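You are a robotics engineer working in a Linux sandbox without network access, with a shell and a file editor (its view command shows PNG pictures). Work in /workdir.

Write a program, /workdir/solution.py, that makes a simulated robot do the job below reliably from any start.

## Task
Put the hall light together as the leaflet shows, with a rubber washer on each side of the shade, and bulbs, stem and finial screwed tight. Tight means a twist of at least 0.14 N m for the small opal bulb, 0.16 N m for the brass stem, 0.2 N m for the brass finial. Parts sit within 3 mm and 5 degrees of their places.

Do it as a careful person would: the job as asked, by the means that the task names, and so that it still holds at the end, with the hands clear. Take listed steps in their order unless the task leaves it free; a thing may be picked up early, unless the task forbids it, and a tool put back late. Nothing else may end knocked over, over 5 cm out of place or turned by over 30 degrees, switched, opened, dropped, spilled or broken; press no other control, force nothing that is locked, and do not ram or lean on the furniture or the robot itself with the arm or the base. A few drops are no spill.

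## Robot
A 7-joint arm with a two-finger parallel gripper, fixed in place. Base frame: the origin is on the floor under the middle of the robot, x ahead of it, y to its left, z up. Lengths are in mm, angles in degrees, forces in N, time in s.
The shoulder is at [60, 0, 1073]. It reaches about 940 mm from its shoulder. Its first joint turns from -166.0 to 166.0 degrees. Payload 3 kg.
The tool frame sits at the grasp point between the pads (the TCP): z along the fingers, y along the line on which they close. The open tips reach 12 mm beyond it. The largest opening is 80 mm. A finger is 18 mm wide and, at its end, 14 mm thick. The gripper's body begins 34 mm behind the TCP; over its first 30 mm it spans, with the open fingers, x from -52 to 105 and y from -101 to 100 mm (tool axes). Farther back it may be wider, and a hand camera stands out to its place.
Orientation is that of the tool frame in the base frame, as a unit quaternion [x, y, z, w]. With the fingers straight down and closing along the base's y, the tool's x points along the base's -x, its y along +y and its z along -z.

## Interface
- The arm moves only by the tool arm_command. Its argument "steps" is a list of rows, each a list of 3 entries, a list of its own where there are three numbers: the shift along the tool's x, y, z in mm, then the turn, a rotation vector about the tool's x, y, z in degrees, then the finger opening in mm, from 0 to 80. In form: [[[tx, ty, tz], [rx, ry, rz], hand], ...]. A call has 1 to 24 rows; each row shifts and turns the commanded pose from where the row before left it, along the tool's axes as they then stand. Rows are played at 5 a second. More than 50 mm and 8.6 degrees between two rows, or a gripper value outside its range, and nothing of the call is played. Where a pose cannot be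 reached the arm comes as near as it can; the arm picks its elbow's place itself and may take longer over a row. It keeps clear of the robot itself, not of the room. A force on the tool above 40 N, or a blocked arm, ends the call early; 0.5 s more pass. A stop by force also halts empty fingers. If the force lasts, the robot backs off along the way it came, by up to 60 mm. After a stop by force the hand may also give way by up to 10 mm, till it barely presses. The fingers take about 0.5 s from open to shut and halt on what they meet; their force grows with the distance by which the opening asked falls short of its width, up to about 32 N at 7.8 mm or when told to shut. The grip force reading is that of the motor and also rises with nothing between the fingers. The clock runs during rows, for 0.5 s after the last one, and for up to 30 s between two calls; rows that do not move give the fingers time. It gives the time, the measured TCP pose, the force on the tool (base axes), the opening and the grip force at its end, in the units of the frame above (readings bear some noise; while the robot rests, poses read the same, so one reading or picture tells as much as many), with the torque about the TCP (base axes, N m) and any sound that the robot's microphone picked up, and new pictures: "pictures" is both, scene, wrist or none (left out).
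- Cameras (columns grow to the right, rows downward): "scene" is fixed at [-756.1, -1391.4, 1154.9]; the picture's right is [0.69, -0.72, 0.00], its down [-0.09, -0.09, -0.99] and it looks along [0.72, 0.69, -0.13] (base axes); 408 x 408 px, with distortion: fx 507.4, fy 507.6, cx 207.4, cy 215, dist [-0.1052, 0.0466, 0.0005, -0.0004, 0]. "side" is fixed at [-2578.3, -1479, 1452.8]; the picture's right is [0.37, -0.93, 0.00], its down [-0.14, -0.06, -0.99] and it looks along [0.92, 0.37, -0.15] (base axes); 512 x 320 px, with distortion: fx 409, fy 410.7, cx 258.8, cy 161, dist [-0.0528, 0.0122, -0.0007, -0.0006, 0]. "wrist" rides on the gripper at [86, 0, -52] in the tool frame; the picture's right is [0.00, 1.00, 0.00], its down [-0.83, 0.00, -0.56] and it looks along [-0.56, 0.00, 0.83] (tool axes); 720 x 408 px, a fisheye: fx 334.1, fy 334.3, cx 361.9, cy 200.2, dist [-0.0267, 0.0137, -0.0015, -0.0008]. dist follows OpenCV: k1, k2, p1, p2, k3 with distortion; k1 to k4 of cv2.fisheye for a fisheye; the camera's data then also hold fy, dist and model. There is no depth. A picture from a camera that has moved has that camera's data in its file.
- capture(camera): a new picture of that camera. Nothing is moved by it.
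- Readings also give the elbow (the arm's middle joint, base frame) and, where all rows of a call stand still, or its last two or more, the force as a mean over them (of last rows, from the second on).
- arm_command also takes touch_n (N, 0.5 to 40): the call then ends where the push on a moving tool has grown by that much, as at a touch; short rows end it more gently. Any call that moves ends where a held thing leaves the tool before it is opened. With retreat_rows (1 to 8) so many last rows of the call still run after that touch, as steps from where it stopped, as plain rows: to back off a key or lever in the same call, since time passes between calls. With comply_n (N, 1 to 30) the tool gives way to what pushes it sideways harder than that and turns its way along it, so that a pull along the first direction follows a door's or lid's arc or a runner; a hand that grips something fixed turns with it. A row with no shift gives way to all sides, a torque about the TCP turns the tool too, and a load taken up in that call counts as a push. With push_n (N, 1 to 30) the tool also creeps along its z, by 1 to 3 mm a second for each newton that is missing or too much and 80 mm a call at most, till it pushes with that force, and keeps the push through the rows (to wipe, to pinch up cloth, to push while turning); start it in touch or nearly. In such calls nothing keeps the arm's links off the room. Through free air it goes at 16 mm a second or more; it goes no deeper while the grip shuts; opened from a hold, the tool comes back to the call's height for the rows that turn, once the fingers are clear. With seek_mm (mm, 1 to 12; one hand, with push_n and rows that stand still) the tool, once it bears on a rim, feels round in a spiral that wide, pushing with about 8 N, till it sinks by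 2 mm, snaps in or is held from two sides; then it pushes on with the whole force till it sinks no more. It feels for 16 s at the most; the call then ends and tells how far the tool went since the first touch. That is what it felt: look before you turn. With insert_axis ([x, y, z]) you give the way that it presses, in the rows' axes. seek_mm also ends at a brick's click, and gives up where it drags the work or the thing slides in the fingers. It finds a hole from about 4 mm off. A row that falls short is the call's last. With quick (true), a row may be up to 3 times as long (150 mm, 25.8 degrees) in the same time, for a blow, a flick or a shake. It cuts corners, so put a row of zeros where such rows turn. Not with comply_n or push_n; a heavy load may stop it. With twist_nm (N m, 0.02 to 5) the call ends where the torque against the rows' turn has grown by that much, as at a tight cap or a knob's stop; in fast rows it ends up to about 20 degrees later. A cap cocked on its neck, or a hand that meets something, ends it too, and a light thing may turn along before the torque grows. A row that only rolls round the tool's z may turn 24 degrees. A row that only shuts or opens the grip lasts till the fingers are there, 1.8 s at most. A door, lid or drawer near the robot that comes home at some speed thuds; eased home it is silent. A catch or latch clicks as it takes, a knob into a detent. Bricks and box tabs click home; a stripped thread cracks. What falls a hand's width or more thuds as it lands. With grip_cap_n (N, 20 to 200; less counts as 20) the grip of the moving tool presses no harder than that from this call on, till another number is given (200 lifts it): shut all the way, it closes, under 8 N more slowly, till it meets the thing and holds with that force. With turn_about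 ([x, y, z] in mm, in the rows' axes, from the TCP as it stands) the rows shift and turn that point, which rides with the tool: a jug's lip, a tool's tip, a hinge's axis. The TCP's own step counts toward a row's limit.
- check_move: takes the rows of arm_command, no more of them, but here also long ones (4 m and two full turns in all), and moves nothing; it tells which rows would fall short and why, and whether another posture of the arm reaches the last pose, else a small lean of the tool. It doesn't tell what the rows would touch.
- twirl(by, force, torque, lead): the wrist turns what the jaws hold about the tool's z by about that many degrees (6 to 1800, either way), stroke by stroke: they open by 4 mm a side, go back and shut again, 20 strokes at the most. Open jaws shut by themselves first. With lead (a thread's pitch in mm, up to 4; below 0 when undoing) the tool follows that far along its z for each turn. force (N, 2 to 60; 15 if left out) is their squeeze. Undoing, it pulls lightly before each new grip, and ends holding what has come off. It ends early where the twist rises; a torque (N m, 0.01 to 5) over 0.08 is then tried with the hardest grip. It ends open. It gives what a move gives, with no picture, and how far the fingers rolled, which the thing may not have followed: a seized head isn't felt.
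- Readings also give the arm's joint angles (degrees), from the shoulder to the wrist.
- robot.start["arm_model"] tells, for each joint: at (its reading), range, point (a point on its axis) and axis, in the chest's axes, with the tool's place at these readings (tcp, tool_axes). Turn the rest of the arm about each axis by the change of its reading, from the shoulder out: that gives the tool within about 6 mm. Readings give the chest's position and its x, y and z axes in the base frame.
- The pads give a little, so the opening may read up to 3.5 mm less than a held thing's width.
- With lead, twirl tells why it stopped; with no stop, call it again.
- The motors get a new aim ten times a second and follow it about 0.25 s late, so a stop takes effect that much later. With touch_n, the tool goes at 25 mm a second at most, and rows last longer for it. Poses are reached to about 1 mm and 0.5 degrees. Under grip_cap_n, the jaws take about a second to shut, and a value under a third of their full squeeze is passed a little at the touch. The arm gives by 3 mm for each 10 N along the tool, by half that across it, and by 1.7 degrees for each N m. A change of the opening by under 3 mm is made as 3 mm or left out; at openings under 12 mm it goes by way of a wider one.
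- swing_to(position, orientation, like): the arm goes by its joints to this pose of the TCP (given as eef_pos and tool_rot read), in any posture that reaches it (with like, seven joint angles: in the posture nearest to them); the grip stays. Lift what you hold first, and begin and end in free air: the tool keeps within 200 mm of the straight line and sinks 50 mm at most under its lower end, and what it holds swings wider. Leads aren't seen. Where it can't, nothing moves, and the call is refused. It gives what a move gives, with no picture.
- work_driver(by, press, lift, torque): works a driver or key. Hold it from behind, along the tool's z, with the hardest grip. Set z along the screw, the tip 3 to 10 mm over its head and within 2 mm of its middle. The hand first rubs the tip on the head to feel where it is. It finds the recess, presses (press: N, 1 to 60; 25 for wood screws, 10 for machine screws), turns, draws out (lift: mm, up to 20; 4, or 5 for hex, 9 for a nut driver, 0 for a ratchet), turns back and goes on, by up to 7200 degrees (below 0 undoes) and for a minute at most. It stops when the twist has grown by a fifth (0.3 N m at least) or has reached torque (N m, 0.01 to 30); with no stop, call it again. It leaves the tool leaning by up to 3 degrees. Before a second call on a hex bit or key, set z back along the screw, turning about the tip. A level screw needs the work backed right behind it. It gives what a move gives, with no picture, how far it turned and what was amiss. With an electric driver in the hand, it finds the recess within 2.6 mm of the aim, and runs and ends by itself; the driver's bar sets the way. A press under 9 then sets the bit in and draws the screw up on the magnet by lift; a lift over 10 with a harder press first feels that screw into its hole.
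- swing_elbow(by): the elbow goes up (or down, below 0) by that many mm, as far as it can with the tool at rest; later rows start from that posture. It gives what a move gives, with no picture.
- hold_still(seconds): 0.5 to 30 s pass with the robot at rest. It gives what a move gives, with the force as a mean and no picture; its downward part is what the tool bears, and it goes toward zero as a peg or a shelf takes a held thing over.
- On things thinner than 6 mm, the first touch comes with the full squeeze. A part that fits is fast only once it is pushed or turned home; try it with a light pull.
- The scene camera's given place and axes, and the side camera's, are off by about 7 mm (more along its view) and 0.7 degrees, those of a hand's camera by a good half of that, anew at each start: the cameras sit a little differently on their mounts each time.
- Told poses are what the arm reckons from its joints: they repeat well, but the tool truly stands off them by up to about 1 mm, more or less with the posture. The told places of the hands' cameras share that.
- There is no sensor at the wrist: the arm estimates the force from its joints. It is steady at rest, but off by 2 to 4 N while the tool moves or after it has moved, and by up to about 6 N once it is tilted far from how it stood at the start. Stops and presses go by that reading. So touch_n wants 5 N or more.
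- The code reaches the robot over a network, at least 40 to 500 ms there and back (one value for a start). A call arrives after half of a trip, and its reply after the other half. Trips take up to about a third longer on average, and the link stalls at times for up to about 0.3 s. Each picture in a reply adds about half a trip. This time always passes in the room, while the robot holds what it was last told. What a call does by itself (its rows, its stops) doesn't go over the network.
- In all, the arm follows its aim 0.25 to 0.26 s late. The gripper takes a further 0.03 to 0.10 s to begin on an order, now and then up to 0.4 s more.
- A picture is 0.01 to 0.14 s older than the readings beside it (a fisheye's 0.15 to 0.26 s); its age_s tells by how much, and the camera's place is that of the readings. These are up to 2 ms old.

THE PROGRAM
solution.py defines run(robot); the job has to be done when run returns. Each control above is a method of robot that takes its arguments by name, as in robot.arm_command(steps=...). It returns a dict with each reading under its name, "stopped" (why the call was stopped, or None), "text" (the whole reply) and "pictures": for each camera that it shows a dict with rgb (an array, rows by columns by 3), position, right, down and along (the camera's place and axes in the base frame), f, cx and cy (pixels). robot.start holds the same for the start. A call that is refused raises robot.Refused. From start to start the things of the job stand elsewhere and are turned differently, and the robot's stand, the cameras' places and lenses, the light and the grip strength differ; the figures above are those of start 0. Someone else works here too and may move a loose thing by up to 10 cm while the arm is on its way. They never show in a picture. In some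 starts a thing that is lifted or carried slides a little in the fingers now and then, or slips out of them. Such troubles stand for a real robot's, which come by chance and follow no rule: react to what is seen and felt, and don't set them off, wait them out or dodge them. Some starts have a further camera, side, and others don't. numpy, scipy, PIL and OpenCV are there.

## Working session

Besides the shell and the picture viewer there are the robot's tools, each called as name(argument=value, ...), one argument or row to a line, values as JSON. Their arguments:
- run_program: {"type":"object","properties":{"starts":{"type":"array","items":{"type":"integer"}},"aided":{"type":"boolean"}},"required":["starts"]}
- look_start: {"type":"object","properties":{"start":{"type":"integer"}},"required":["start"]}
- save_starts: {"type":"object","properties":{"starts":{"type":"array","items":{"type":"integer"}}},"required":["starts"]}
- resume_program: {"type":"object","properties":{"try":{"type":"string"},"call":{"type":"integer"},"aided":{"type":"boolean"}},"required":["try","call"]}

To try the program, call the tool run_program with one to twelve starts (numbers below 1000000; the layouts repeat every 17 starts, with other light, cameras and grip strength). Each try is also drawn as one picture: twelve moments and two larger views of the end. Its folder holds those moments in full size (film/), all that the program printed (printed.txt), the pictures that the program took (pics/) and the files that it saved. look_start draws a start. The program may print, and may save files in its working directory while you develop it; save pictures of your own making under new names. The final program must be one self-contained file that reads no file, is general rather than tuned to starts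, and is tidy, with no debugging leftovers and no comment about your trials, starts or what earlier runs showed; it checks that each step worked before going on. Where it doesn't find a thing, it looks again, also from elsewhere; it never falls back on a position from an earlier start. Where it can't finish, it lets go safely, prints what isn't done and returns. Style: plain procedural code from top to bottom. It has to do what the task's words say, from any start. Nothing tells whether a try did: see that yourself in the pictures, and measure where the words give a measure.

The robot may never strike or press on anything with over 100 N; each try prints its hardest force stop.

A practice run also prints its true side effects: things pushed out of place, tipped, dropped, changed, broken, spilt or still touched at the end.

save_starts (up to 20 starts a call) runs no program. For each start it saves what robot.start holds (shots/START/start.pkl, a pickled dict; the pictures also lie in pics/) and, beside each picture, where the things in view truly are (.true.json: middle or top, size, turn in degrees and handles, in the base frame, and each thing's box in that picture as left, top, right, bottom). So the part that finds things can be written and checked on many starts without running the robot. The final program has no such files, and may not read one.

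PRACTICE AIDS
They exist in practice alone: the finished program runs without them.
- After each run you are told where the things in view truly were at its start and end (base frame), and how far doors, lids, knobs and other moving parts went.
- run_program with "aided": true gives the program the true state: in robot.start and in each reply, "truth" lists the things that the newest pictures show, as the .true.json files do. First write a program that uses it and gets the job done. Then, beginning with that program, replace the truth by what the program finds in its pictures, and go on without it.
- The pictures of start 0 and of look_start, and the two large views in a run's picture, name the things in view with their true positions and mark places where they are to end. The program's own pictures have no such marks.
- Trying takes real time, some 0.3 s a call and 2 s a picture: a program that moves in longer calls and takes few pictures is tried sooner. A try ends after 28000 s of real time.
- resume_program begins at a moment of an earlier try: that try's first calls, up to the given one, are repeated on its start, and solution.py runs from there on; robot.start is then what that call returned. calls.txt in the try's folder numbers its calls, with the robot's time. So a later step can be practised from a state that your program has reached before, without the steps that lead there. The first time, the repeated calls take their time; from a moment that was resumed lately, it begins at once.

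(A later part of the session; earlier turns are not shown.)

View /workdir/v/a.png

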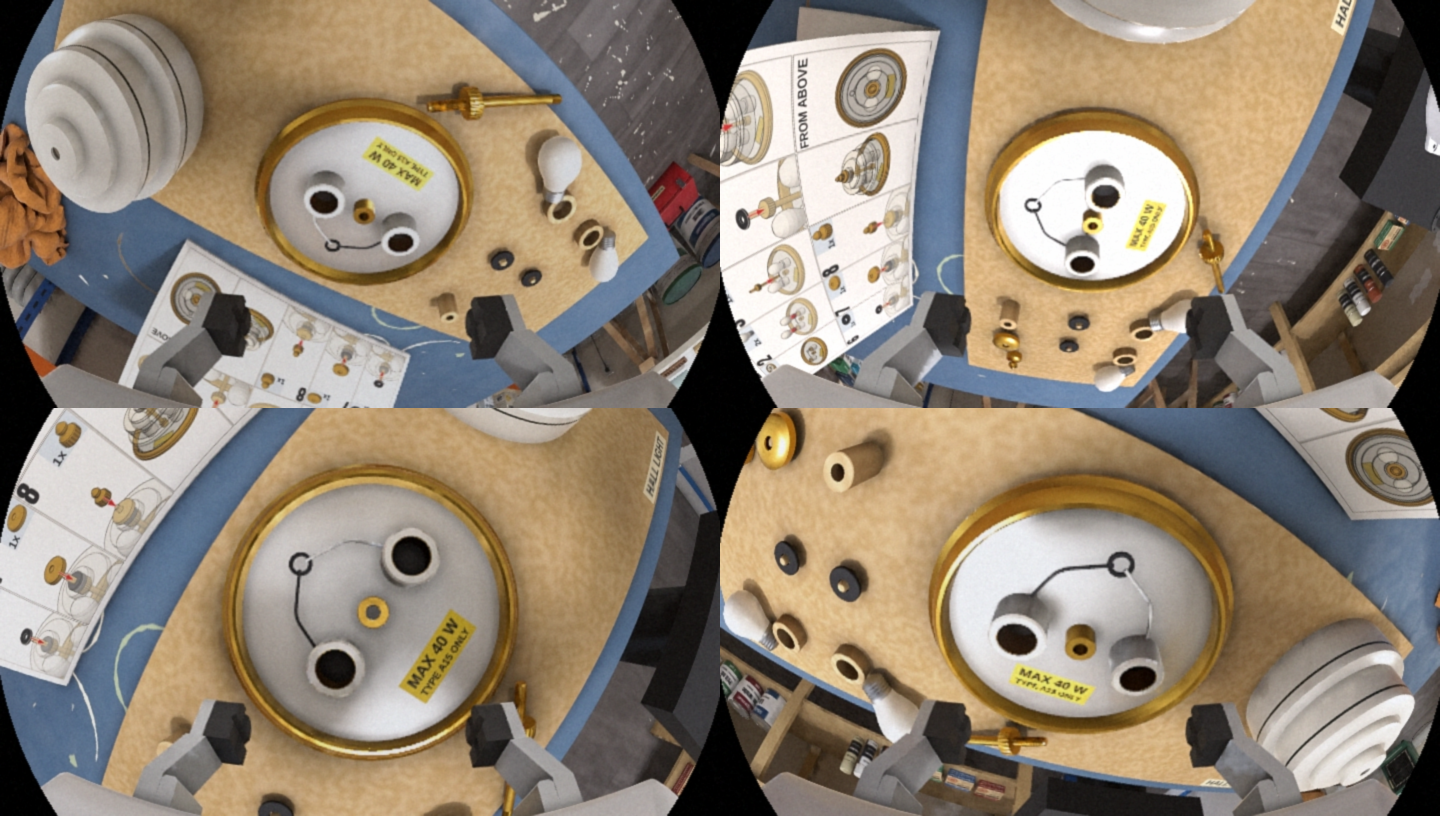

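```bash
cd /workdir && ls && wc -l src/*.py && cat src/10_base.py src/20_vision.py
```

```text
__pycache__
b.sh
cal4.npy
dev.py
devhook.py
ed.py
fit0.py
fit1.py
found.pkl
geo.py
kin.py
last.sh
lg.sh
lib0.py
m.py
mont.py
pics
runs
shots
solution.py
solution_dev.bak
src
src_old1
src_old2
start0
t1.py
t10.py
t11.py
t12.py
t13.py
t14.py
t15.py
t16.py
t17.py
t18.py
t19.py
t2.py
t20.py
t21.py
t22.py
t3.py
t4.py
t5.py
t6.py
t7.py
t8.py
t9.py
truth.py
v
x.py
  181 src/10_base.py
  195 src/20_vision.py
  138 src/30_arm.py
  177 src/40_pan.py
  104 src/50_parts.py
  201 src/60_plan.py
  324 src/70_work.py
 1320 total
"""Assemble the hall light: bulbs, stem, washer, shade, washer, trim disc, finial.

All parts are bodies of revolution. A pose is a pair (foot, axis): the middle of the end that
finally points down, and the unit vector from there along the part. Lengths are in mm.
"""
from types import SimpleNamespace

import cv2
import numpy as np
from scipy.linalg import block_diag
from scipy.spatial.transform import Rotation

UP = np.array([0.0, 0.0, 1.0])

# colour: its class in pictures. likeness: how well pictures must match it to count as fitted. wobble: by how many
# degrees pictures may misjudge its axis. middle: the height of the middle of its bulk. rests: the slopes of its
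# axis at rest. profile: its outline as (radius, height) from the foot.
PARTS = {
    "shade": dict(colour="white", likeness=0.45, wobble=3, middle=55, rests=(90,), profile=[
        (0, 0), (94.7, 0), (94.7, 48), (80, 54), (80, 90), (54, 95), (54, 103), (26, 106), (26, 118), (0, 118)]),
    "bulb": dict(colour="white", likeness=0.13, wobble=5, middle=56, rests=(13, 90), profile=[
        (0, 0), (5, 0), (12.3, 4.5), (12.3, 20), (13.2, 21), (14.4, 27), (17.3, 34), (20.8, 42), (23, 49),
        (23.5, 56), (22.2, 64), (17.6, 72), (9.3, 77.8), (0, 79.8)]),
    "stem": dict(colour="brass", likeness=0.15, wobble=3, middle=102, rests=(6, 90), profile=[
        (0, 0), (3.8, 0), (4.9, 1.2), (4.9, 96), (14.8, 96), (14.8, 108), (4.9, 108), (4.9, 140.5), (3.5, 142),
        (0, 142)]),
    "disc": dict(colour="brass", likeness=0.35, wobble=8, middle=3.5, rests=(90,), profile=[
        (0, 0), (21.8, 0), (21.8, 7), (15, 9.7), (6, 11), (0, 11)]),
    "finial": dict(colour="brass", likeness=0.23, wobble=8, middle=6, rests=(90, -21), profile=[
        (0, 0), (13.3, 0), (13.3, 12), (9, 15.5), (5, 18), (5, 21), (7.3, 25), (4.8, 29.5), (0, 32)]),
    "washer": dict(colour="black", likeness=0.25, wobble=8, middle=2, rests=(90,), profile=[
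        (0, 0), (15.9, 0), (15.9, 4), (0, 4)]),
    "pan": dict(colour="brass", middle=10, profile=[
        (0, 0), (114.3, 0), (115.6, 3), (115.6, 7.5), (112, 14), (104, 22.7), (0, 22.7)]),
}

# Ways to grip each part, the best first: at which height, how wide it is there, how far the fingers open
# for it, how far beyond the TCP it may be held, how far from square the fingers may close on it, and
# whether that grip is good for fitting the part or only for moving it.
GRIPS = {
    "shade": [dict(height=112, width=52, gape=66, depths=(7,), skew=0, fits=True)],
    "bulb": [dict(height=56, width=47, gape=58, depths=(1, 6), skew=15, fits=True),
             dict(height=56, width=47, gape=80, depths=(1, 9), skew=48, fits=False)],
    "stem": [dict(height=102, width=30, gape=41, depths=(3, 6, 9), skew=0, fits=True),
             dict(height=126, width=10, gape=24, depths=(4, 8), skew=0, fits=True),
             dict(height=72, width=10, gape=24, depths=(5, 9), skew=0, fits=False),
             dict(height=45, width=10, gape=24, depths=(5, 9), skew=0, fits=False)],
    "disc": [dict(height=3.5, width=44, gape=55, depths=(6, 8, 10), skew=0, fits=True)],
    "finial": [dict(height=6, width=27, gape=38, depths=(4, 7.5, 10), skew=0, fits=True)],
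    "washer": [dict(height=2, width=32, gape=43, depths=(7, 9, 10.8), skew=0, fits=True)],
}

# The leaflet's steps. seat: where the foot ends, in the pan's frame. Heights of the foot over the seat: looks, where
# the held part is looked at; mouth, where it meets its hole or the stem; stand, where it is let go. For screwed
# parts, thread is the pitch, the torque that counts as tight (N m) and the TCP's height over the foot while turning.
STEPS = [
    dict(name="left bulb", kind="bulb", seat=(0, 45, 13.5), looks=(52,), mouth=34, stand=24.5, thread=(3.6, 0.14, 56)),
    dict(name="right bulb", kind="bulb", seat=(0, -45, 13.5), looks=(52,), mouth=34, stand=24.5, thread=(3.6, 0.14, 56)),
    dict(name="stem", kind="stem", seat=(0, 0, 10), looks=(100, 40), mouth=22, stand=14, thread=(1.0, 0.16, 111)),
    dict(name="lower washer", kind="washer", seat=(0, 0, 118), looks=(170,), mouth=152, stand=118, thread=None),
    dict(name="shade", kind="shade", seat=(0, 0, 8), looks=(166,), mouth=38, stand=8, thread=None),
    dict(name="upper washer", kind="washer", seat=(0, 0, 126), looks=(170,), mouth=152, stand=126, thread=None),
    dict(name="trim disc", kind="disc", seat=(0, 0, 130), looks=(170,), mouth=152, stand=130, thread=None),
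    dict(name="finial", kind="finial", seat=(0, 0, 141), looks=(170,), mouth=152, stand=146, thread=(1.0, 0.2, 14)),
]
SHADE_HOLE = 114
ATTEMPTS = 8

# The holes of the first three steps in the pan's frame: the middle of the mouth and its radius.
HOLES = [(np.array([0.0, 45.0, 34.0]), 13.2), (np.array([0.0, -45.0, 34.0]), 13.2), (np.array([0.0, 0.0, 22.0]), 5.1)]

# The board in the frame that the pan has at first: x away from the robot, y to the left.
BOARD_SPAN = ((-200, 140), (-420, 420))
BOARD_THICKNESS = 12

# Upright cylinders as (x, y, radius, height): the board's rings, tube and pegs, and what stands in the pan.
BOARD_POSTS = [(-130, 190, 21, 16), (-130, 275, 21, 16), (70, 185, 12, 35), (70, 275, 12, 8), (70, 275, 4, 26),
               (-30, 190, 8, 8), (-30, 190, 4, 20), (-30, 260, 8, 8), (-30, 260, 4, 20)]
PAN_POSTS = [(0, 0, 116, 12), (0, 0, 110, 23), (0, 0, 99, 5), (0, 45, 19, 34), (0, -45, 19, 34), (0, 0, 10, 22)]

# The hand camera in the tool frame; the columns are its right, down and viewing directions.
CAMERA_AT = np.array([86.5, 0.0, -52.0])
CAMERA_AXES = np.array([[0, -0.8268, -0.5625], [1, 0, 0], [0, -0.5625, 0.8268]])

# Boxes around the hand as (x, y, z) spans in the tool frame; the fingers' y counts from the pad's face.
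HAND_BOXES = [((-24, 24), (-104, 104), (-60, -32)), ((-33, 33), (-104, 104), (-105, -60)),
              ((-54, -28), (-19, 19), (-84, -40)), ((25, 85), (-14, 14), (-102, -66)),
              ((76, 106), (-17, 17), (-88, -44)), ((106, 121), (-17, 17), (-88, -54)),
              ((-60, 60), (-60, 60), (-260, -105))]
FINGER_BOXES = [((-9, 9), (0, 14), (-8, 12)), ((-10, 10), (2, 22), (-18, -8)), ((-11, 11), (8, 32), (-40, -18))]

job = SimpleNamespace(aim=(np.zeros(3), np.eye(3)), hand=80.0, mount=np.zeros(6), heights=None,
                      fitted=[], loose=[], held=None, failed=[], turned=0.0)


# ---------------------------------------------------------------- geometry

def unit(v):
    v = np.asarray(v, float)
    return v / (np.linalg.norm(v, axis=-1, keepdims=True) + 1e-12)


def turn(rotvec):
    return Rotation.from_rotvec(rotvec, degrees=True).as_matrix()


def heading(azimuth, elevation=0.0):
    a, e = np.broadcast_arrays(np.radians(azimuth), np.radians(elevation))
    return np.stack([np.cos(a) * np.cos(e), np.sin(a) * np.cos(e), np.sin(e)], -1)


def azimuth_of(v):
    return np.degrees(np.arctan2(v[..., 1], v[..., 0]))


def angle_between(a, b):
    return np.degrees(np.arccos(np.clip(np.sum(unit(a) * unit(b), -1), -1, 1)))


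def turn_onto(a, b):
    """The least rotation that takes direction a to direction b."""
    return turn(unit(np.cross(a, b)) * angle_between(a, b)[..., None])


def frame(z, x):
    """Axes with the given z, and with x as near to the given one as can be."""
    z = unit(z)
    x = unit(x - z * (z @ x))
    return np.column_stack([x, np.cross(z, x), z])


def frame_about(axis):
    return frame(axis, np.eye(3)[np.argmin(np.abs(axis))])


def radius_at(kind, height):
    r, h = np.array(PARTS[kind]["profile"], float).T
    return np.interp(height, h + 1e-4 * np.arange(len(h)), r, left=-1, right=-1)


def surface(kind, pose, step):
    """Points on a part, ring by ring, at most about one step apart."""
    foot, axis = pose
    profile = np.array(PARTS[kind]["profile"], float)
    rings = np.vstack([np.linspace(a, b, int(np.linalg.norm(b - a) / step) + 1, endpoint=False)
                       for a, b in zip(profile, profile[1:])] + [profile[-1]])
    count = max(16, int(2 * np.pi * profile[:, 0].max() / step))
    circle = heading(np.arange(count) * 360 / count) @ frame_about(axis).T
    return foot + rings[:, 1, None, None] * axis + rings[:, 0, None, None] * circle


def middle_of(kind, pose):
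    return pose[0] + PARTS[kind]["middle"] * pose[1]


def in_tool(hand, pose):
    return (pose[0] - hand[0]) @ hand[1], pose[1] @ hand[1]


def in_room(hand, local):
    return hand[0] + hand[1] @ local[0], hand[1] @ local[1]


def on_pan(spot):
    return job.pan + turn(job.pan_yaw * UP) @ spot


def placed(step, height):
    """The pose of a step's part over its seat, with the foot at this height."""
    return on_pan([*step["seat"][:2], height]), UP


def fitted_parts():
    return [(step["kind"], (on_pan(step["seat"]), UP)) for step in job.fitted]


def resting(kind, floor, axis):
    """The pose with this axis that touches a level floor and has its middle over the given spot."""
    foot = floor - PARTS[kind]["middle"] * axis * [1, 1, 0]
    r, h = np.array(PARTS[kind]["profile"], float).T
    return foot - UP * np.min(h * axis[2] - r * np.hypot(*axis[:2])), axis


# ---------------------------------------------------------------- pictures

def aim_view(view, mount):
    """Put the camera where it really is: its told place plus the error of its mount."""
    view["eye"] = view["told_eye"] + view["told_axes"] @ mount[:3]
    view["axes"] = view["told_axes"] @ turn(mount[3:])


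def project(view, points):
    q = (points - view["eye"]) @ view["axes"]
    r = np.hypot(q[..., 0], q[..., 1]) + 1e-9
    t = np.minimum(np.arctan2(r, q[..., 2]), 1.45)
    k = view["dist"]
    scale = t * (1 + t ** 2 * (k[0] + t ** 2 * (k[1] + t ** 2 * (k[2] + t ** 2 * k[3])))) / r
    return np.stack([view["cx"] + view["f"] * scale * q[..., 0], view["cy"] + view["fy"] * scale * q[..., 1]], -1)


def sample(image, pixels):
    flat = pixels.reshape(-1, 2).astype(np.float32)
    padded = np.concatenate([flat, np.zeros((-len(flat) % 512, 2), np.float32)]).reshape(-1, 512, 2)
    values = cv2.remap(image, padded, None, cv2.INTER_LINEAR).reshape((-1,) + image.shape[2:])
    return values[:len(flat)].reshape(pixels.shape[:-1] + image.shape[2:])


def box_corners(x, y, z):
    return np.array([(a, b, c) for a in x for b in y for c in z], float)


def clear_mask(view, opening):
    """1 where the picture shows the room rather than the hand or the lens's dark rim."""
    mask = np.zeros(view["rgb"].shape[:2], np.uint8)
    cv2.circle(mask, (int(view["cx"]), int(view["cy"])), int(1.05 * view["f"]), 1, -1)
    mask[:2] = mask[-2:] = 0
    for side in (-1, 1):
        def box(x, y, z):
            return box_corners(x, side * (opening / 2 + np.array(y)), z)
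        pad = box((-10, 10), (-1, 15), (-10, 13))
        link = np.vstack([box((-10, 10), (2, 15), (-8,)), box((-12, 12), (8, 31), (-25, -40))])
        body = box_corners((-20, 25), (side * 20, side * 100), (-33, -40))
        for solid in (pad, link, body):
            pixels = project(view, view["tcp"] + solid @ view["rot"].T)
            cv2.fillConvexPoly(mask, cv2.convexHull(pixels.astype(np.int32)), 0)
    return mask.astype(np.float32)


def make_view(picture, tcp, rot, opening):
    view = {key: picture[key] for key in ("f", "fy", "cx", "cy", "dist")}
    axes = np.column_stack([picture[key] for key in ("right", "down", "along")])
    view.update(told_eye=np.array(picture["position"], float), told_axes=Rotation.from_matrix(axes).as_matrix(),
                tcp=tcp, rot=rot, rgb=cv2.GaussianBlur(picture["rgb"].astype(np.float32), (0, 0), 0.6))
    aim_view(view, job.mount)
    view["clear"] = view["free"] = clear_mask(view, opening)
    view["things"] = fitted_parts() + ([(job.held.kind, in_room((tcp, rot), job.held.local))] if job.held else [])
    classify(view)
    return view


def ramp(x, zero, one):
    return np.clip((x - zero) / (one - zero), 0, 1).astype(np.float32)


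def classify(view):
    """Sort pixels by warmth (yellow over blue), which shadows hardly change."""
    red, green, blue = np.moveaxis(view["rgb"] + 4, 2, 0)
    warmth = np.log((red + green) / 2 / blue)
    light = (red + green + blue) / 3
    clear = view["clear"] > 0
    woody = clear & (warmth > 0.22) & (warmth < 0.65) & (light > 70)
    bluish = clear & (warmth > -0.55) & (warmth < -0.15) & (light > 60)
    wood = np.median(warmth[woody]) if woody.sum() > 3000 else 0.4
    bench = np.median(warmth[bluish]) if bluish.sum() > 3000 else wood - 0.68
    level = np.median(light[woody]) if woody.sum() > 3000 else 160
    grey = wood - 0.5 * (wood - bench)
    neutral = ramp(warmth, wood - 0.08, grey + 0.08) * ramp(warmth, bench + 0.08, grey - 0.14)
    view["white"] = neutral * ramp(light, 0.3 * level, 0.5 * level)
    view["black"] = ramp(warmth, wood - 0.08, grey + 0.05) * ramp(light, 0.6 * level, 0.45 * level)
    view["brass"] = ramp(warmth, wood + 0.15, wood + 0.45)
    view["wood"] = ramp(np.abs(warmth - wood), 0.22, 0.12)
    view["bench"] = ramp(np.abs(warmth - bench), 0.2, 0.1)
    view["dark"] = (1.5 * np.log(255 / light)).astype(np.float32)


# ---------------------------------------------------------------- fitting outlines to pictures

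def outline(kind, pose, view):
    """Points on a part's outline as the view sees it, with their outward normals."""
    foot, axis = pose
    profile = np.array(PARTS[kind]["profile"], float)
    axes = frame(axis, view["eye"] - foot + 1e-6)
    eye = (view["eye"] - foot) @ axes
    gap = max(0.6, 2.5 * np.linalg.norm(eye) / view["f"])
    sides = np.diff(profile, axis=0)
    facing = unit(sides[:, ::-1] * [1, -1])
    points, normals = [], []

    def around(radial, axial, phi):
        return np.column_stack(np.broadcast_arrays(radial * np.cos(phi), radial * np.sin(phi), axial))

    for i, ((r, h), (nr, nh)) in enumerate(zip(profile, facing)):
        lean = nr * r + nh * (h - eye[2])
        if abs(lean) < abs(nr) * eye[0]:
            count = max(1, int(np.linalg.norm(sides[i]) / gap))
            along = profile[i] + np.outer((np.arange(count) + 0.5) / count, sides[i])
            for phi in np.arccos(lean / (nr * eye[0])) * np.array([[1.0], [-1.0]]):
                points.append(around(along[:, 0], along[:, 1], phi))
                normals.append(np.repeat(around(nr, nh, phi), count, 0))
        if i:
            phi = np.arange(0, 2 * np.pi, gap / r)
            ring, one, two = around(r, h, phi), around(*facing[i - 1], phi), around(nr, nh, phi)
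            a, b = np.sum(one * (ring - eye), 1), np.sum(two * (ring - eye), 1)
            points.append(ring[a * b < 0])
            normals.append(unit(np.abs(b)[:, None] * one + np.abs(a)[:, None] * two)[a * b < 0])
    points, normals = np.vstack(points), np.vstack(normals)
    reach = np.linspace(-1, 1, 90)[:, None, None] * min(profile[-1, 1] + 2 * profile[:, 0].max(), 130)
    rays = points + 0.4 * normals + reach * unit(points - eye)
    outer = ~(np.hypot(rays[..., 0], rays[..., 1]) < radius_at(kind, rays[..., 2])).any(0)
    return foot + points[outer] @ axes.T, normals[outer] @ axes.T


def rim(centre, radius, view, axis=UP):
    """Points on a circle, with the normals that point outward in the picture."""
    axes = frame_about(axis)
    radial = heading(np.arange(0, 360, 7.5)) @ axes.T
    points = centre + radius * radial
    normals = unit(np.cross(np.cross(axis, radial), points - view["eye"]))
    return points, normals * np.sign(np.sum(normals * radial, 1))[:, None]


def hidden(view, points, kind):
    """Which points lie behind fitted or held parts of other kinds."""
    behind = np.zeros(len(points), bool)
    rays = points + np.linspace(0.004, 0.9, 120)[:, None, None] * (view["eye"] - points)
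    for other, (foot, axis) in view["things"]:
        if other != kind:
            local = (rays - foot) @ frame_about(axis)
            behind |= (np.hypot(local[..., 0], local[..., 1]) < radius_at(other, local[..., 2])).any(0)
    return behind


def find_edges(view, points, normals, colour, reach, any_edge=0.0):
    """Search along the normals for where the colour ends: (spots, weights, in view, mm per pixel).

    any_edge (0 to 1) lets an edge count that has the same colour class on both sides.
    """
    size = np.linalg.norm(points - view["eye"], axis=1) / view["f"]
    steps = np.arange(-reach - 2, reach + 2.1, 0.5)
    pixels = project(view, points[:, None] + normals[:, None] * (size[:, None] * steps)[..., None])
    share, rgb, clear = (sample(view[key], pixels) for key in (colour, "rgb", "clear"))
    slope = np.linalg.norm(rgb[:, 3:-5] - rgb[:, 5:-3], axis=2)
    drop = np.maximum(share[:, :-8] - share[:, 8:], any_edge * ramp(slope, 2, 8))
    drop *= clear[:, :-8] * clear[:, 8:] > 0.9
    steps = steps[4:-4]
    score = drop * slope * np.exp(-0.5 * (steps / reach) ** 2)
    rows, best = np.arange(len(points)), np.clip(score.argmax(1), 1, len(steps) - 2)
    a, b, c = (score[rows, best + k] for k in (-1, 0, 1))
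    shift = steps[best] + 0.25 * np.clip((c - a) / np.maximum(2 * b - a - c, 1e-6), -1, 1)
    weights = ramp(drop[rows, best], 0.1, 0.5) * (b >= np.maximum(a, c))
    return points + normals * (size * shift)[:, None], weights, clear[:, clear.shape[1] // 2] > 0.9, size


def fit_part(kind, pose, views, slack=8 * np.eye(3), lean=20.0, reaches=(10, 7, 5, 3, 2.5, 2), any_edge=0.0, pivot=None):
    """Move a pose until the part's outline lies on the pictures' edges.

    The columns of slack (mm) and lean (degrees) say how far the given pose may be off at the height pivot,
    or else at the part's middle. Returns the pose and the share of the outline in view that found an edge.
    """
    pivot = pivot or PARTS[kind]["middle"]
    middle0, axis0 = pose[0] + pivot * pose[1], pose[1]
    middle, axis, quality = middle0, axis0, 0.0
    stiffness = 3 * np.linalg.inv(block_diag(slack @ slack.T, lean ** 2, lean ** 2, 0.15 ** 2))
    for reach in reaches:
        across = frame_about(axis)[:, :2]
        rows, misses, weights, seen = [], [], [], 0
        for view in views:
            points, normals = outline(kind, (middle - pivot * axis, axis), view)
            spots, weight, visible, size = find_edges(view, points, normals, PARTS[kind]["colour"], reach, any_edge)
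            visible &= ~hidden(view, points, kind)
            lever = np.radians(np.cross(points - middle, normals) @ across)
            rows.append(np.column_stack([normals / size[:, None], lever / size[:, None], np.ones(len(size))]))
            misses.append(np.sum((spots - points) * normals, 1) / size)
            weights.append(weight * visible)
            seen += visible.sum()
        rows, misses, weights = np.vstack(rows), np.concatenate(misses), np.concatenate(weights)
        if seen < 20:
            return pose, 0.0
        back = np.concatenate([middle0 - middle, np.degrees(np.cross(axis, axis0) @ across), [0]])
        step = np.zeros(6)
        for _ in range(6):
            trust = weights / (1 + ((misses - rows @ step) / (0.35 * reach)) ** 2) ** 2
            step = np.linalg.solve((rows.T * trust) @ rows + stiffness, (rows.T * trust) @ misses + stiffness @ back)
        middle, axis = middle + step[:3], turn(across @ step[3:5]) @ axis
        quality = np.sum(weights * (np.abs(misses - rows @ step) < 1.3)) / seen
    return (middle - pivot * axis, axis), quality
```

```bash
cd /workdir && cat src/30_arm.py src/40_pan.py
```

```text
# ---------------------------------------------------------------- the arm

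SHOULDER = np.array([60.0, 0.0, 1073.0])
FINGERS_DOWN = np.diag([-1.0, 1.0, -1.0])


def tool_axes(lean, yaw):
    """Fingers down, turned by yaw about the vertical, then tipped by the level rotation vector lean."""
    return turn(lean) @ turn(np.multiply.outer(yaw, UP)) @ FINGERS_DOWN


def lean_and_yaw(tcp, rot):
    """The inverse of tool_axes, with the yaw on the branch that the last joint can reach."""
    lean = unit(np.cross(-UP, rot[..., 2])) * angle_between(-UP, rot[..., 2])[..., None]
    yaw = azimuth_of(-(turn(-lean) @ rot)[..., 0])
    outward = azimuth_of(tcp - SHOULDER)
    return lean, outward + (yaw - outward + 135) % 360 - 135


def upright(tcp, roll):
    """Fingers down, with the camera rolled by that much from the robot's side of the hand."""
    return tool_axes(np.zeros(3), azimuth_of(tcp - SHOULDER) + roll)


def path_through(poses, mm=40.0, degrees=7.5):
    """The poses one row apart that lead from the first given pose through the others."""
    path = []
    for (tcp0, rot0), (tcp1, rot1) in zip(poses, poses[1:]):
        (lean0, yaw0), (lean1, yaw1) = lean_and_yaw(tcp0, rot0), lean_and_yaw(tcp1, rot1)
        swing = np.hypot(np.linalg.norm(lean1 - lean0), yaw1 - yaw0)
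        count = int(np.ceil(max(np.linalg.norm(tcp1 - tcp0) / mm, swing / degrees, 1e-3)))
        for s in np.arange(1, count + 1) / count:
            path.append((tcp0 + s * (tcp1 - tcp0), tool_axes(lean0 + s * (lean1 - lean0), yaw0 + s * (yaw1 - yaw0))))
    return path


def rows_for(start, path):
    rows = []
    for (tcp0, rot0), (tcp1, rot1) in zip([start] + path, path):
        spin = Rotation.from_matrix(rot0.T @ rot1).as_rotvec(degrees=True)
        rows.append([((tcp1 - tcp0) @ rot0).tolist(), spin.tolist(), float(job.hand)])
    return rows


def read(reply, stopped=False):
    """Keep a reply's readings, and let them draw job.aim, the estimate of the commanded pose, after them."""
    job.reply, job.opening = reply, reply["opening"]
    job.tcp = np.array(reply["eef_pos"], float)
    job.rot = Rotation.from_quat(reply["tool_rot"]).as_matrix()
    gap, spin = job.tcp - job.aim[0], Rotation.from_matrix(job.rot @ job.aim[1].T).as_rotvec(degrees=True)
    stopped = stopped or reply["stopped"] or np.linalg.norm(gap) > 8
    job.aim = (job.aim[0] + gap * (1 if stopped else 0.3), turn(spin * (1 if spin @ spin > 4 else 0.3)) @ job.aim[1])
    return not stopped


def move(*poses, mm=40.0, degrees=7.5, rest=0, **options):
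    """Go through the poses, then stand for so many rows. Returns False where it was stopped or fell short."""
    path = path_through([job.aim, *poses], mm, degrees)
    path += (path or [job.aim])[-1:] * rest
    while path:
        batch, path = path[:24], path[24:]
        rows = rows_for(job.aim, batch)
        job.aim = batch[-1]
        if not read(job.robot.arm_command(steps=rows, **options)):
            return False
    return True


def shift(offset, **options):
    return move((job.aim[0] + offset, job.aim[1]), **options)


def fingers(opening, **options):
    job.hand = min(opening, 80.0)
    move(rest=2, **options)


def look():
    """A picture from the hand camera; the arm must have come to rest."""
    reply = job.robot.capture(camera="wrist")
    return make_view(reply["pictures"]["wrist"], job.tcp, job.rot, job.opening)


def forward(joints):
    """Tool poses for rows of joint angles, with the joints' axes and a point on each."""
    model = job.robot.start["arm_model"]
    rot = np.tile(np.eye(3), (len(joints), 1, 1))
    origin = np.tile(np.array(job.robot.start["chest position"], float), (len(joints), 1))
    axes, points = [], []
    for i in range(7):
        axis, point = unit(model["axis"][i]), np.array(model["point"][i])
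        spin, angle = np.cross(np.eye(3), axis), np.radians(joints[:, i, None, None] - model["at"][i])
        axes.append(rot @ axis)
        points.append(origin + rot @ point)
        rot = rot @ (np.eye(3) + np.sin(angle) * spin + (1 - np.cos(angle)) * (spin @ spin))
        origin = points[-1] - rot @ point
    tool = Rotation.from_matrix(np.array(model["tool_axes"]).T).as_matrix()
    return origin + rot @ np.array(model["tcp"]), rot @ tool, np.stack(axes, 1), np.stack(points, 1)


def postures(poses):
    """Elbow-up joint angles for tool poses, and by how many mm each falls short."""
    tcp, rot = (np.array(column) for column in zip(*poses))
    joints = np.tile([0.0, 25.0, 0.0, 110.0, 0.0, 45.0, 0.0], (len(poses), 1))
    joints[:, 0] = azimuth_of(tcp - SHOULDER)
    joints[:, 6] = joints[:, 0] - lean_and_yaw(tcp, rot)[1]
    for _ in range(24):
        at, facing, axes, points = forward(joints)
        error = np.hstack([tcp - at, 100 * np.cross(facing, rot, axis=1).sum(2)])
        rates = np.concatenate([np.cross(axes, at[:, None] - points), 200 * axes], 2)
        rates[:, 2] = 0
        normal = rates @ rates.transpose(0, 2, 1) + 100 * np.eye(7)
        step = np.degrees(np.linalg.solve(normal, rates @ error[..., None])[..., 0])
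        joints += step / np.maximum(1, np.abs(step).max(1, keepdims=True) / 20)
        joints[:, 3] = np.maximum(joints[:, 3], 27)
    return joints, np.linalg.norm(error, axis=1)


def strain(poses):
    """For each tool pose, 0 where the arm takes it with ease, 10 and more where it should not try."""
    joints, short = postures(poses)
    elbow, twist, bend, roll = joints[:, 3:].T
    excess = np.array([(45 - elbow) / 10, (elbow - 160) / 4, (np.abs(twist) - 70) / 14, (14 - bend) / 6,
                       (roll - 70) / 10, (-175 - roll) / 8, (short - 1) / 0.5])
    return np.minimum(np.sum(np.maximum(excess, 0) ** 2, 0), 100)


def raise_elbow():
    """Twirling winds the elbow aside; swing it back up. The hand must be in free air."""
    if abs(job.reply["joint angles"][2]) > 20:
        tcp, rot = job.aim
        try:
            read(job.robot.swing_to(position=tcp.tolist(), orientation=Rotation.from_matrix(rot).as_quat().tolist(),
                                    like=postures([job.aim])[0][0].tolist()))
        except job.robot.Refused:
            read(job.robot.swing_elbow(by=100))


# ---------------------------------------------------------------- finding the pan and the board

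def top_views(views, points, colours):
    """For each colour class, how much of it the views agree on at these points of a level grid."""
    totals, weights = np.zeros((len(colours),) + points.shape[:-1], np.float32), 1e-4
    for view in views:
        pixels = project(view, points)
        ray = view["eye"] - points
        weight = sample(view["free"], pixels) * (300 * ray[..., 2] / np.sum(ray * ray, -1)) ** 2
        totals += [weight * sample(view[colour], pixels) for colour in colours]
        weights = weights + weight
    return (totals / weights).astype(np.float32)


def level_grid(x, y, z=0.0):
    return np.stack(np.broadcast_arrays(*np.meshgrid(x, y, indexing="ij"), z), -1).astype(np.float32)


def matching(image, pattern):
    return cv2.filter2D(image, -1, pattern.astype(np.float32), borderType=cv2.BORDER_CONSTANT)


def spot_pan(views, heights):
    """The best place for a brass ring of the pan's size, and how well it fits."""
    radius = np.linalg.norm(level_grid(np.arange(-144, 145, 4), np.arange(-144, 145, 4)), axis=2)
    ring, outside, inside, plate = (mask / mask.sum() for mask in (
        abs(radius - 107) < 7, abs(radius - 131) < 9, abs(radius - 81) < 11, radius < 90))
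    best, place = 0.0, None
    for height in heights:
        grid = level_grid(np.arange(-200, 1050, 4), np.arange(-950, 950, 4), height + 12)
        brass, white = top_views(views, grid, ("brass", "white"))
        score = matching(brass, ring - outside - inside) * ramp(matching(white, plate), 0, 0.4)
        if score.max() > best:
            best, place = score.max(), grid[np.unravel_index(score.argmax(), score.shape)] - 12 * UP
    return place, best


def spot_sockets(views, centre):
    """The turn of the pan that puts its sockets on dark spots and its label on a yellow one."""
    yaws = np.arange(0.0, 360.0, 2.0)
    patch = level_grid([-5, 0, 5], [-5, 0, 5]).reshape(-1, 3)

    def seen(colour, spot):
        points = centre + (spot + patch) @ turn(np.outer(yaws, UP)).transpose(0, 2, 1)
        return top_views(views, points, (colour,))[0].mean(1)

    return yaws[np.argmax(sum(seen("dark", spot) for spot, _ in HOLES[len(job.fitted):2]) + seen("brass", np.array([-55, 0, 4])))]


def pan_lines(view, centre, axes, done):
    """The edges that tell where the pan is after so many steps.

    Each is (points, normals, colour, worth, kind, the spot in the pan's frame that they go round).
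    """
    points, normals = outline("pan", (centre, UP), view)
    lines = [(points[::4], normals[::4], "brass", 0.15, "pan", UP)]
    for spot, radius in HOLES[done:]:
        lines.append((*rim(centre + axes @ spot, radius, view), "dark", radius / 13, "pan", spot))
    for step in STEPS[:done]:
        if step["kind"] in ("stem", "disc"):
            points, normals = outline(step["kind"], (centre + step["seat"], UP), view)
            high = points[:, 2] > centre[2] + 100
            lines.append((points[high], normals[high], "brass", 1.0, step["kind"], UP))
    return lines


def fit_pan(views, centre, yaw, done, slack, reaches=(10, 7, 5, 3, 2, 2)):
    """Fit the pan's edges. slack says how far its centre, its turn and, if given, the camera's mount may be off.

    Returns the centre, the turn, the mount and the share of the edges in view that were found.
    """
    start = np.concatenate([centre, [yaw], job.mount])
    slack = np.append(slack, [1e-3] * (10 - len(slack)))
    state, quality = start, 0.0

    def misses(state):
        rows = []
        for view, spot, around, pixels, normals, _ in edges:
            aim_view(view, state[4:])
            rows.append(np.sum((project(view, state[:3] + turn(state[3] * UP) @ spot + around) - pixels) * normals, 1))
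        return np.concatenate(rows)

    for reach in reaches:
        axes, edges, seen = turn(state[3] * UP), [], 0
        for view in views:
            aim_view(view, state[4:])
            for points, normals, colour, worth, kind, spot in pan_lines(view, state[:3], axes, done):
                if len(points):
                    spots, weights, visible, _ = find_edges(view, points, normals, colour, reach)
                    worth = worth * (visible & ~hidden(view, points, kind))
                    across = unit(project(view, points + normals) - project(view, points))
                    around = points - state[:3] - axes @ spot
                    edges.append((view, spot, around, project(view, spots), across, worth * weights))
                    seen += worth.sum()
        weights = np.concatenate([edge[-1] for edge in edges])
        for _ in range(4):
            now = misses(state)
            rates = np.column_stack([(misses(state + 0.01 * step) - now) / 0.01 for step in np.eye(10)])
            trust = weights / (1 + (now / (0.4 * reach)) ** 2) ** 2
            state = state - np.linalg.solve((rates.T * trust) @ rates + np.diag(3 / slack ** 2),
                                            (rates.T * trust) @ now + 3 * (state - start) / slack ** 2)
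        quality = (np.sum(weights * (np.abs(misses(state)) < 1.3)) + 4) / (seen + 4)
    return state[:3], state[3], state[4:], quality


def track_pan(views, done, slack):
    """Follow small shifts of the pan. Returns False where it isn't near its last place."""
    centre, yaw, _, quality = fit_pan(views, job.pan, job.pan_yaw, done, (slack, slack, 0.05, slack))
    if quality > 0.35:
        job.pan, job.pan_yaw = centre, yaw
    return quality > 0.35


def watching(target, rot, height):
    """The pose with these tool axes, this high over the target, that has it in the middle of the picture."""
    tcp, ray = target - rot @ CAMERA_AT, rot @ CAMERA_AXES[:, 2]
    return tcp + ray * (target[2] + height - tcp[2]) / ray[2], rot


def travel(goal):
    for _ in range(2):
        if move(*([goal] if job.heights is None else plan_route(goal)), rest=2):
            return
        if job.reply["stopped"]:
            raise RuntimeError(f"the arm was stopped on its way ({job.reply['stopped']})")
    raise RuntimeError("the arm falls short of a pose")


def look_from(pose):
    travel(pose)
    return look()


def find_pan():
    """Find the pan, and learn from several sides of it how the camera really sits on the hand."""
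    views = [make_view(job.robot.start["pictures"]["wrist"], job.tcp, job.rot, job.opening)]
    heights = SHOULDER[2] - np.arange(220, 441, 20)
    centre, score = spot_pan(views, heights)
    for azimuth in (20, -25, -65, 60):
        if score < 0.55:
            tcp = SHOULDER + 400 * heading(azimuth)
            views.append(look_from((tcp, upright(tcp, 0))))
            centre, score = spot_pan(views, heights)
    if score < 0.3:
        raise RuntimeError("the pan is nowhere to be seen")
    views = [look_from(watching(centre, upright(centre, roll), 250)) for roll in (0, 70)]
    centre, _ = spot_pan(views, centre[2] + np.arange(-40, 41, 8))
    centre, yaw, _, _ = fit_pan(views, centre, spot_sockets(views, centre), 0, (30, 30, 0.05, 20), (10, 7, 5))
    stations = [(90, 35, 160), (170, 0, 150), (170, 30, 170), (110, 0, 125), (30, 0, 125), (-55, 0, 125), (-40, 30, 160)]
    poses = [watching(centre, upright(centre, roll) @ turn([0, pitch, 0]), height) for roll, pitch, height in stations]
    views += [look_from(pose) for pose, cost in zip(poses, strain(poses)) if cost < 3]
    job.pan, job.pan_yaw, job.mount, quality = fit_pan(views, centre, yaw, 0, (30, 30, 20, 20, 4, 4, 8, 0.5, 0.5, 0.5))
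    if quality < 0.6:
        raise RuntimeError("the pan's sockets can't be made out")
    job.board, job.board_axes = job.pan, turn(job.pan_yaw * UP)


def overview(stations=((-250, -200, 0), (-250, 110, 0), (-250, 300, 20), (-40, 130, 90), (-40, -110, 90))):
    """Pictures from high above; a station is the camera's place on the board and the way that it faces."""
    views, job.hand = [], 80.0
    for a, b, facing in stations:
        yaw = azimuth_of(job.board_axes[:, 0]) + facing
        out = job.board + job.board_axes @ [a, b, 0] + CAMERA_AT[0] * heading(yaw) - SHOULDER
        tcp = SHOULDER + heading(azimuth_of(out)) * np.clip(np.hypot(*out[:2]), 330, 700) + (out[2] + 270) * UP
        views.append(look_from((tcp, tool_axes(np.zeros(3), yaw))))
    return views


def find_pan_again():
    views = overview()
    centre, score = spot_pan(views, [job.pan[2]])
    if score < 0.3:
        raise RuntimeError("the pan is nowhere to be seen")
    yaw = spot_sockets(views, centre) if len(job.fitted) < 2 else job.pan_yaw
    job.pan, job.pan_yaw, _, _ = fit_pan(views, centre, yaw, len(job.fitted), (30, 30, 0.05, 5))
```

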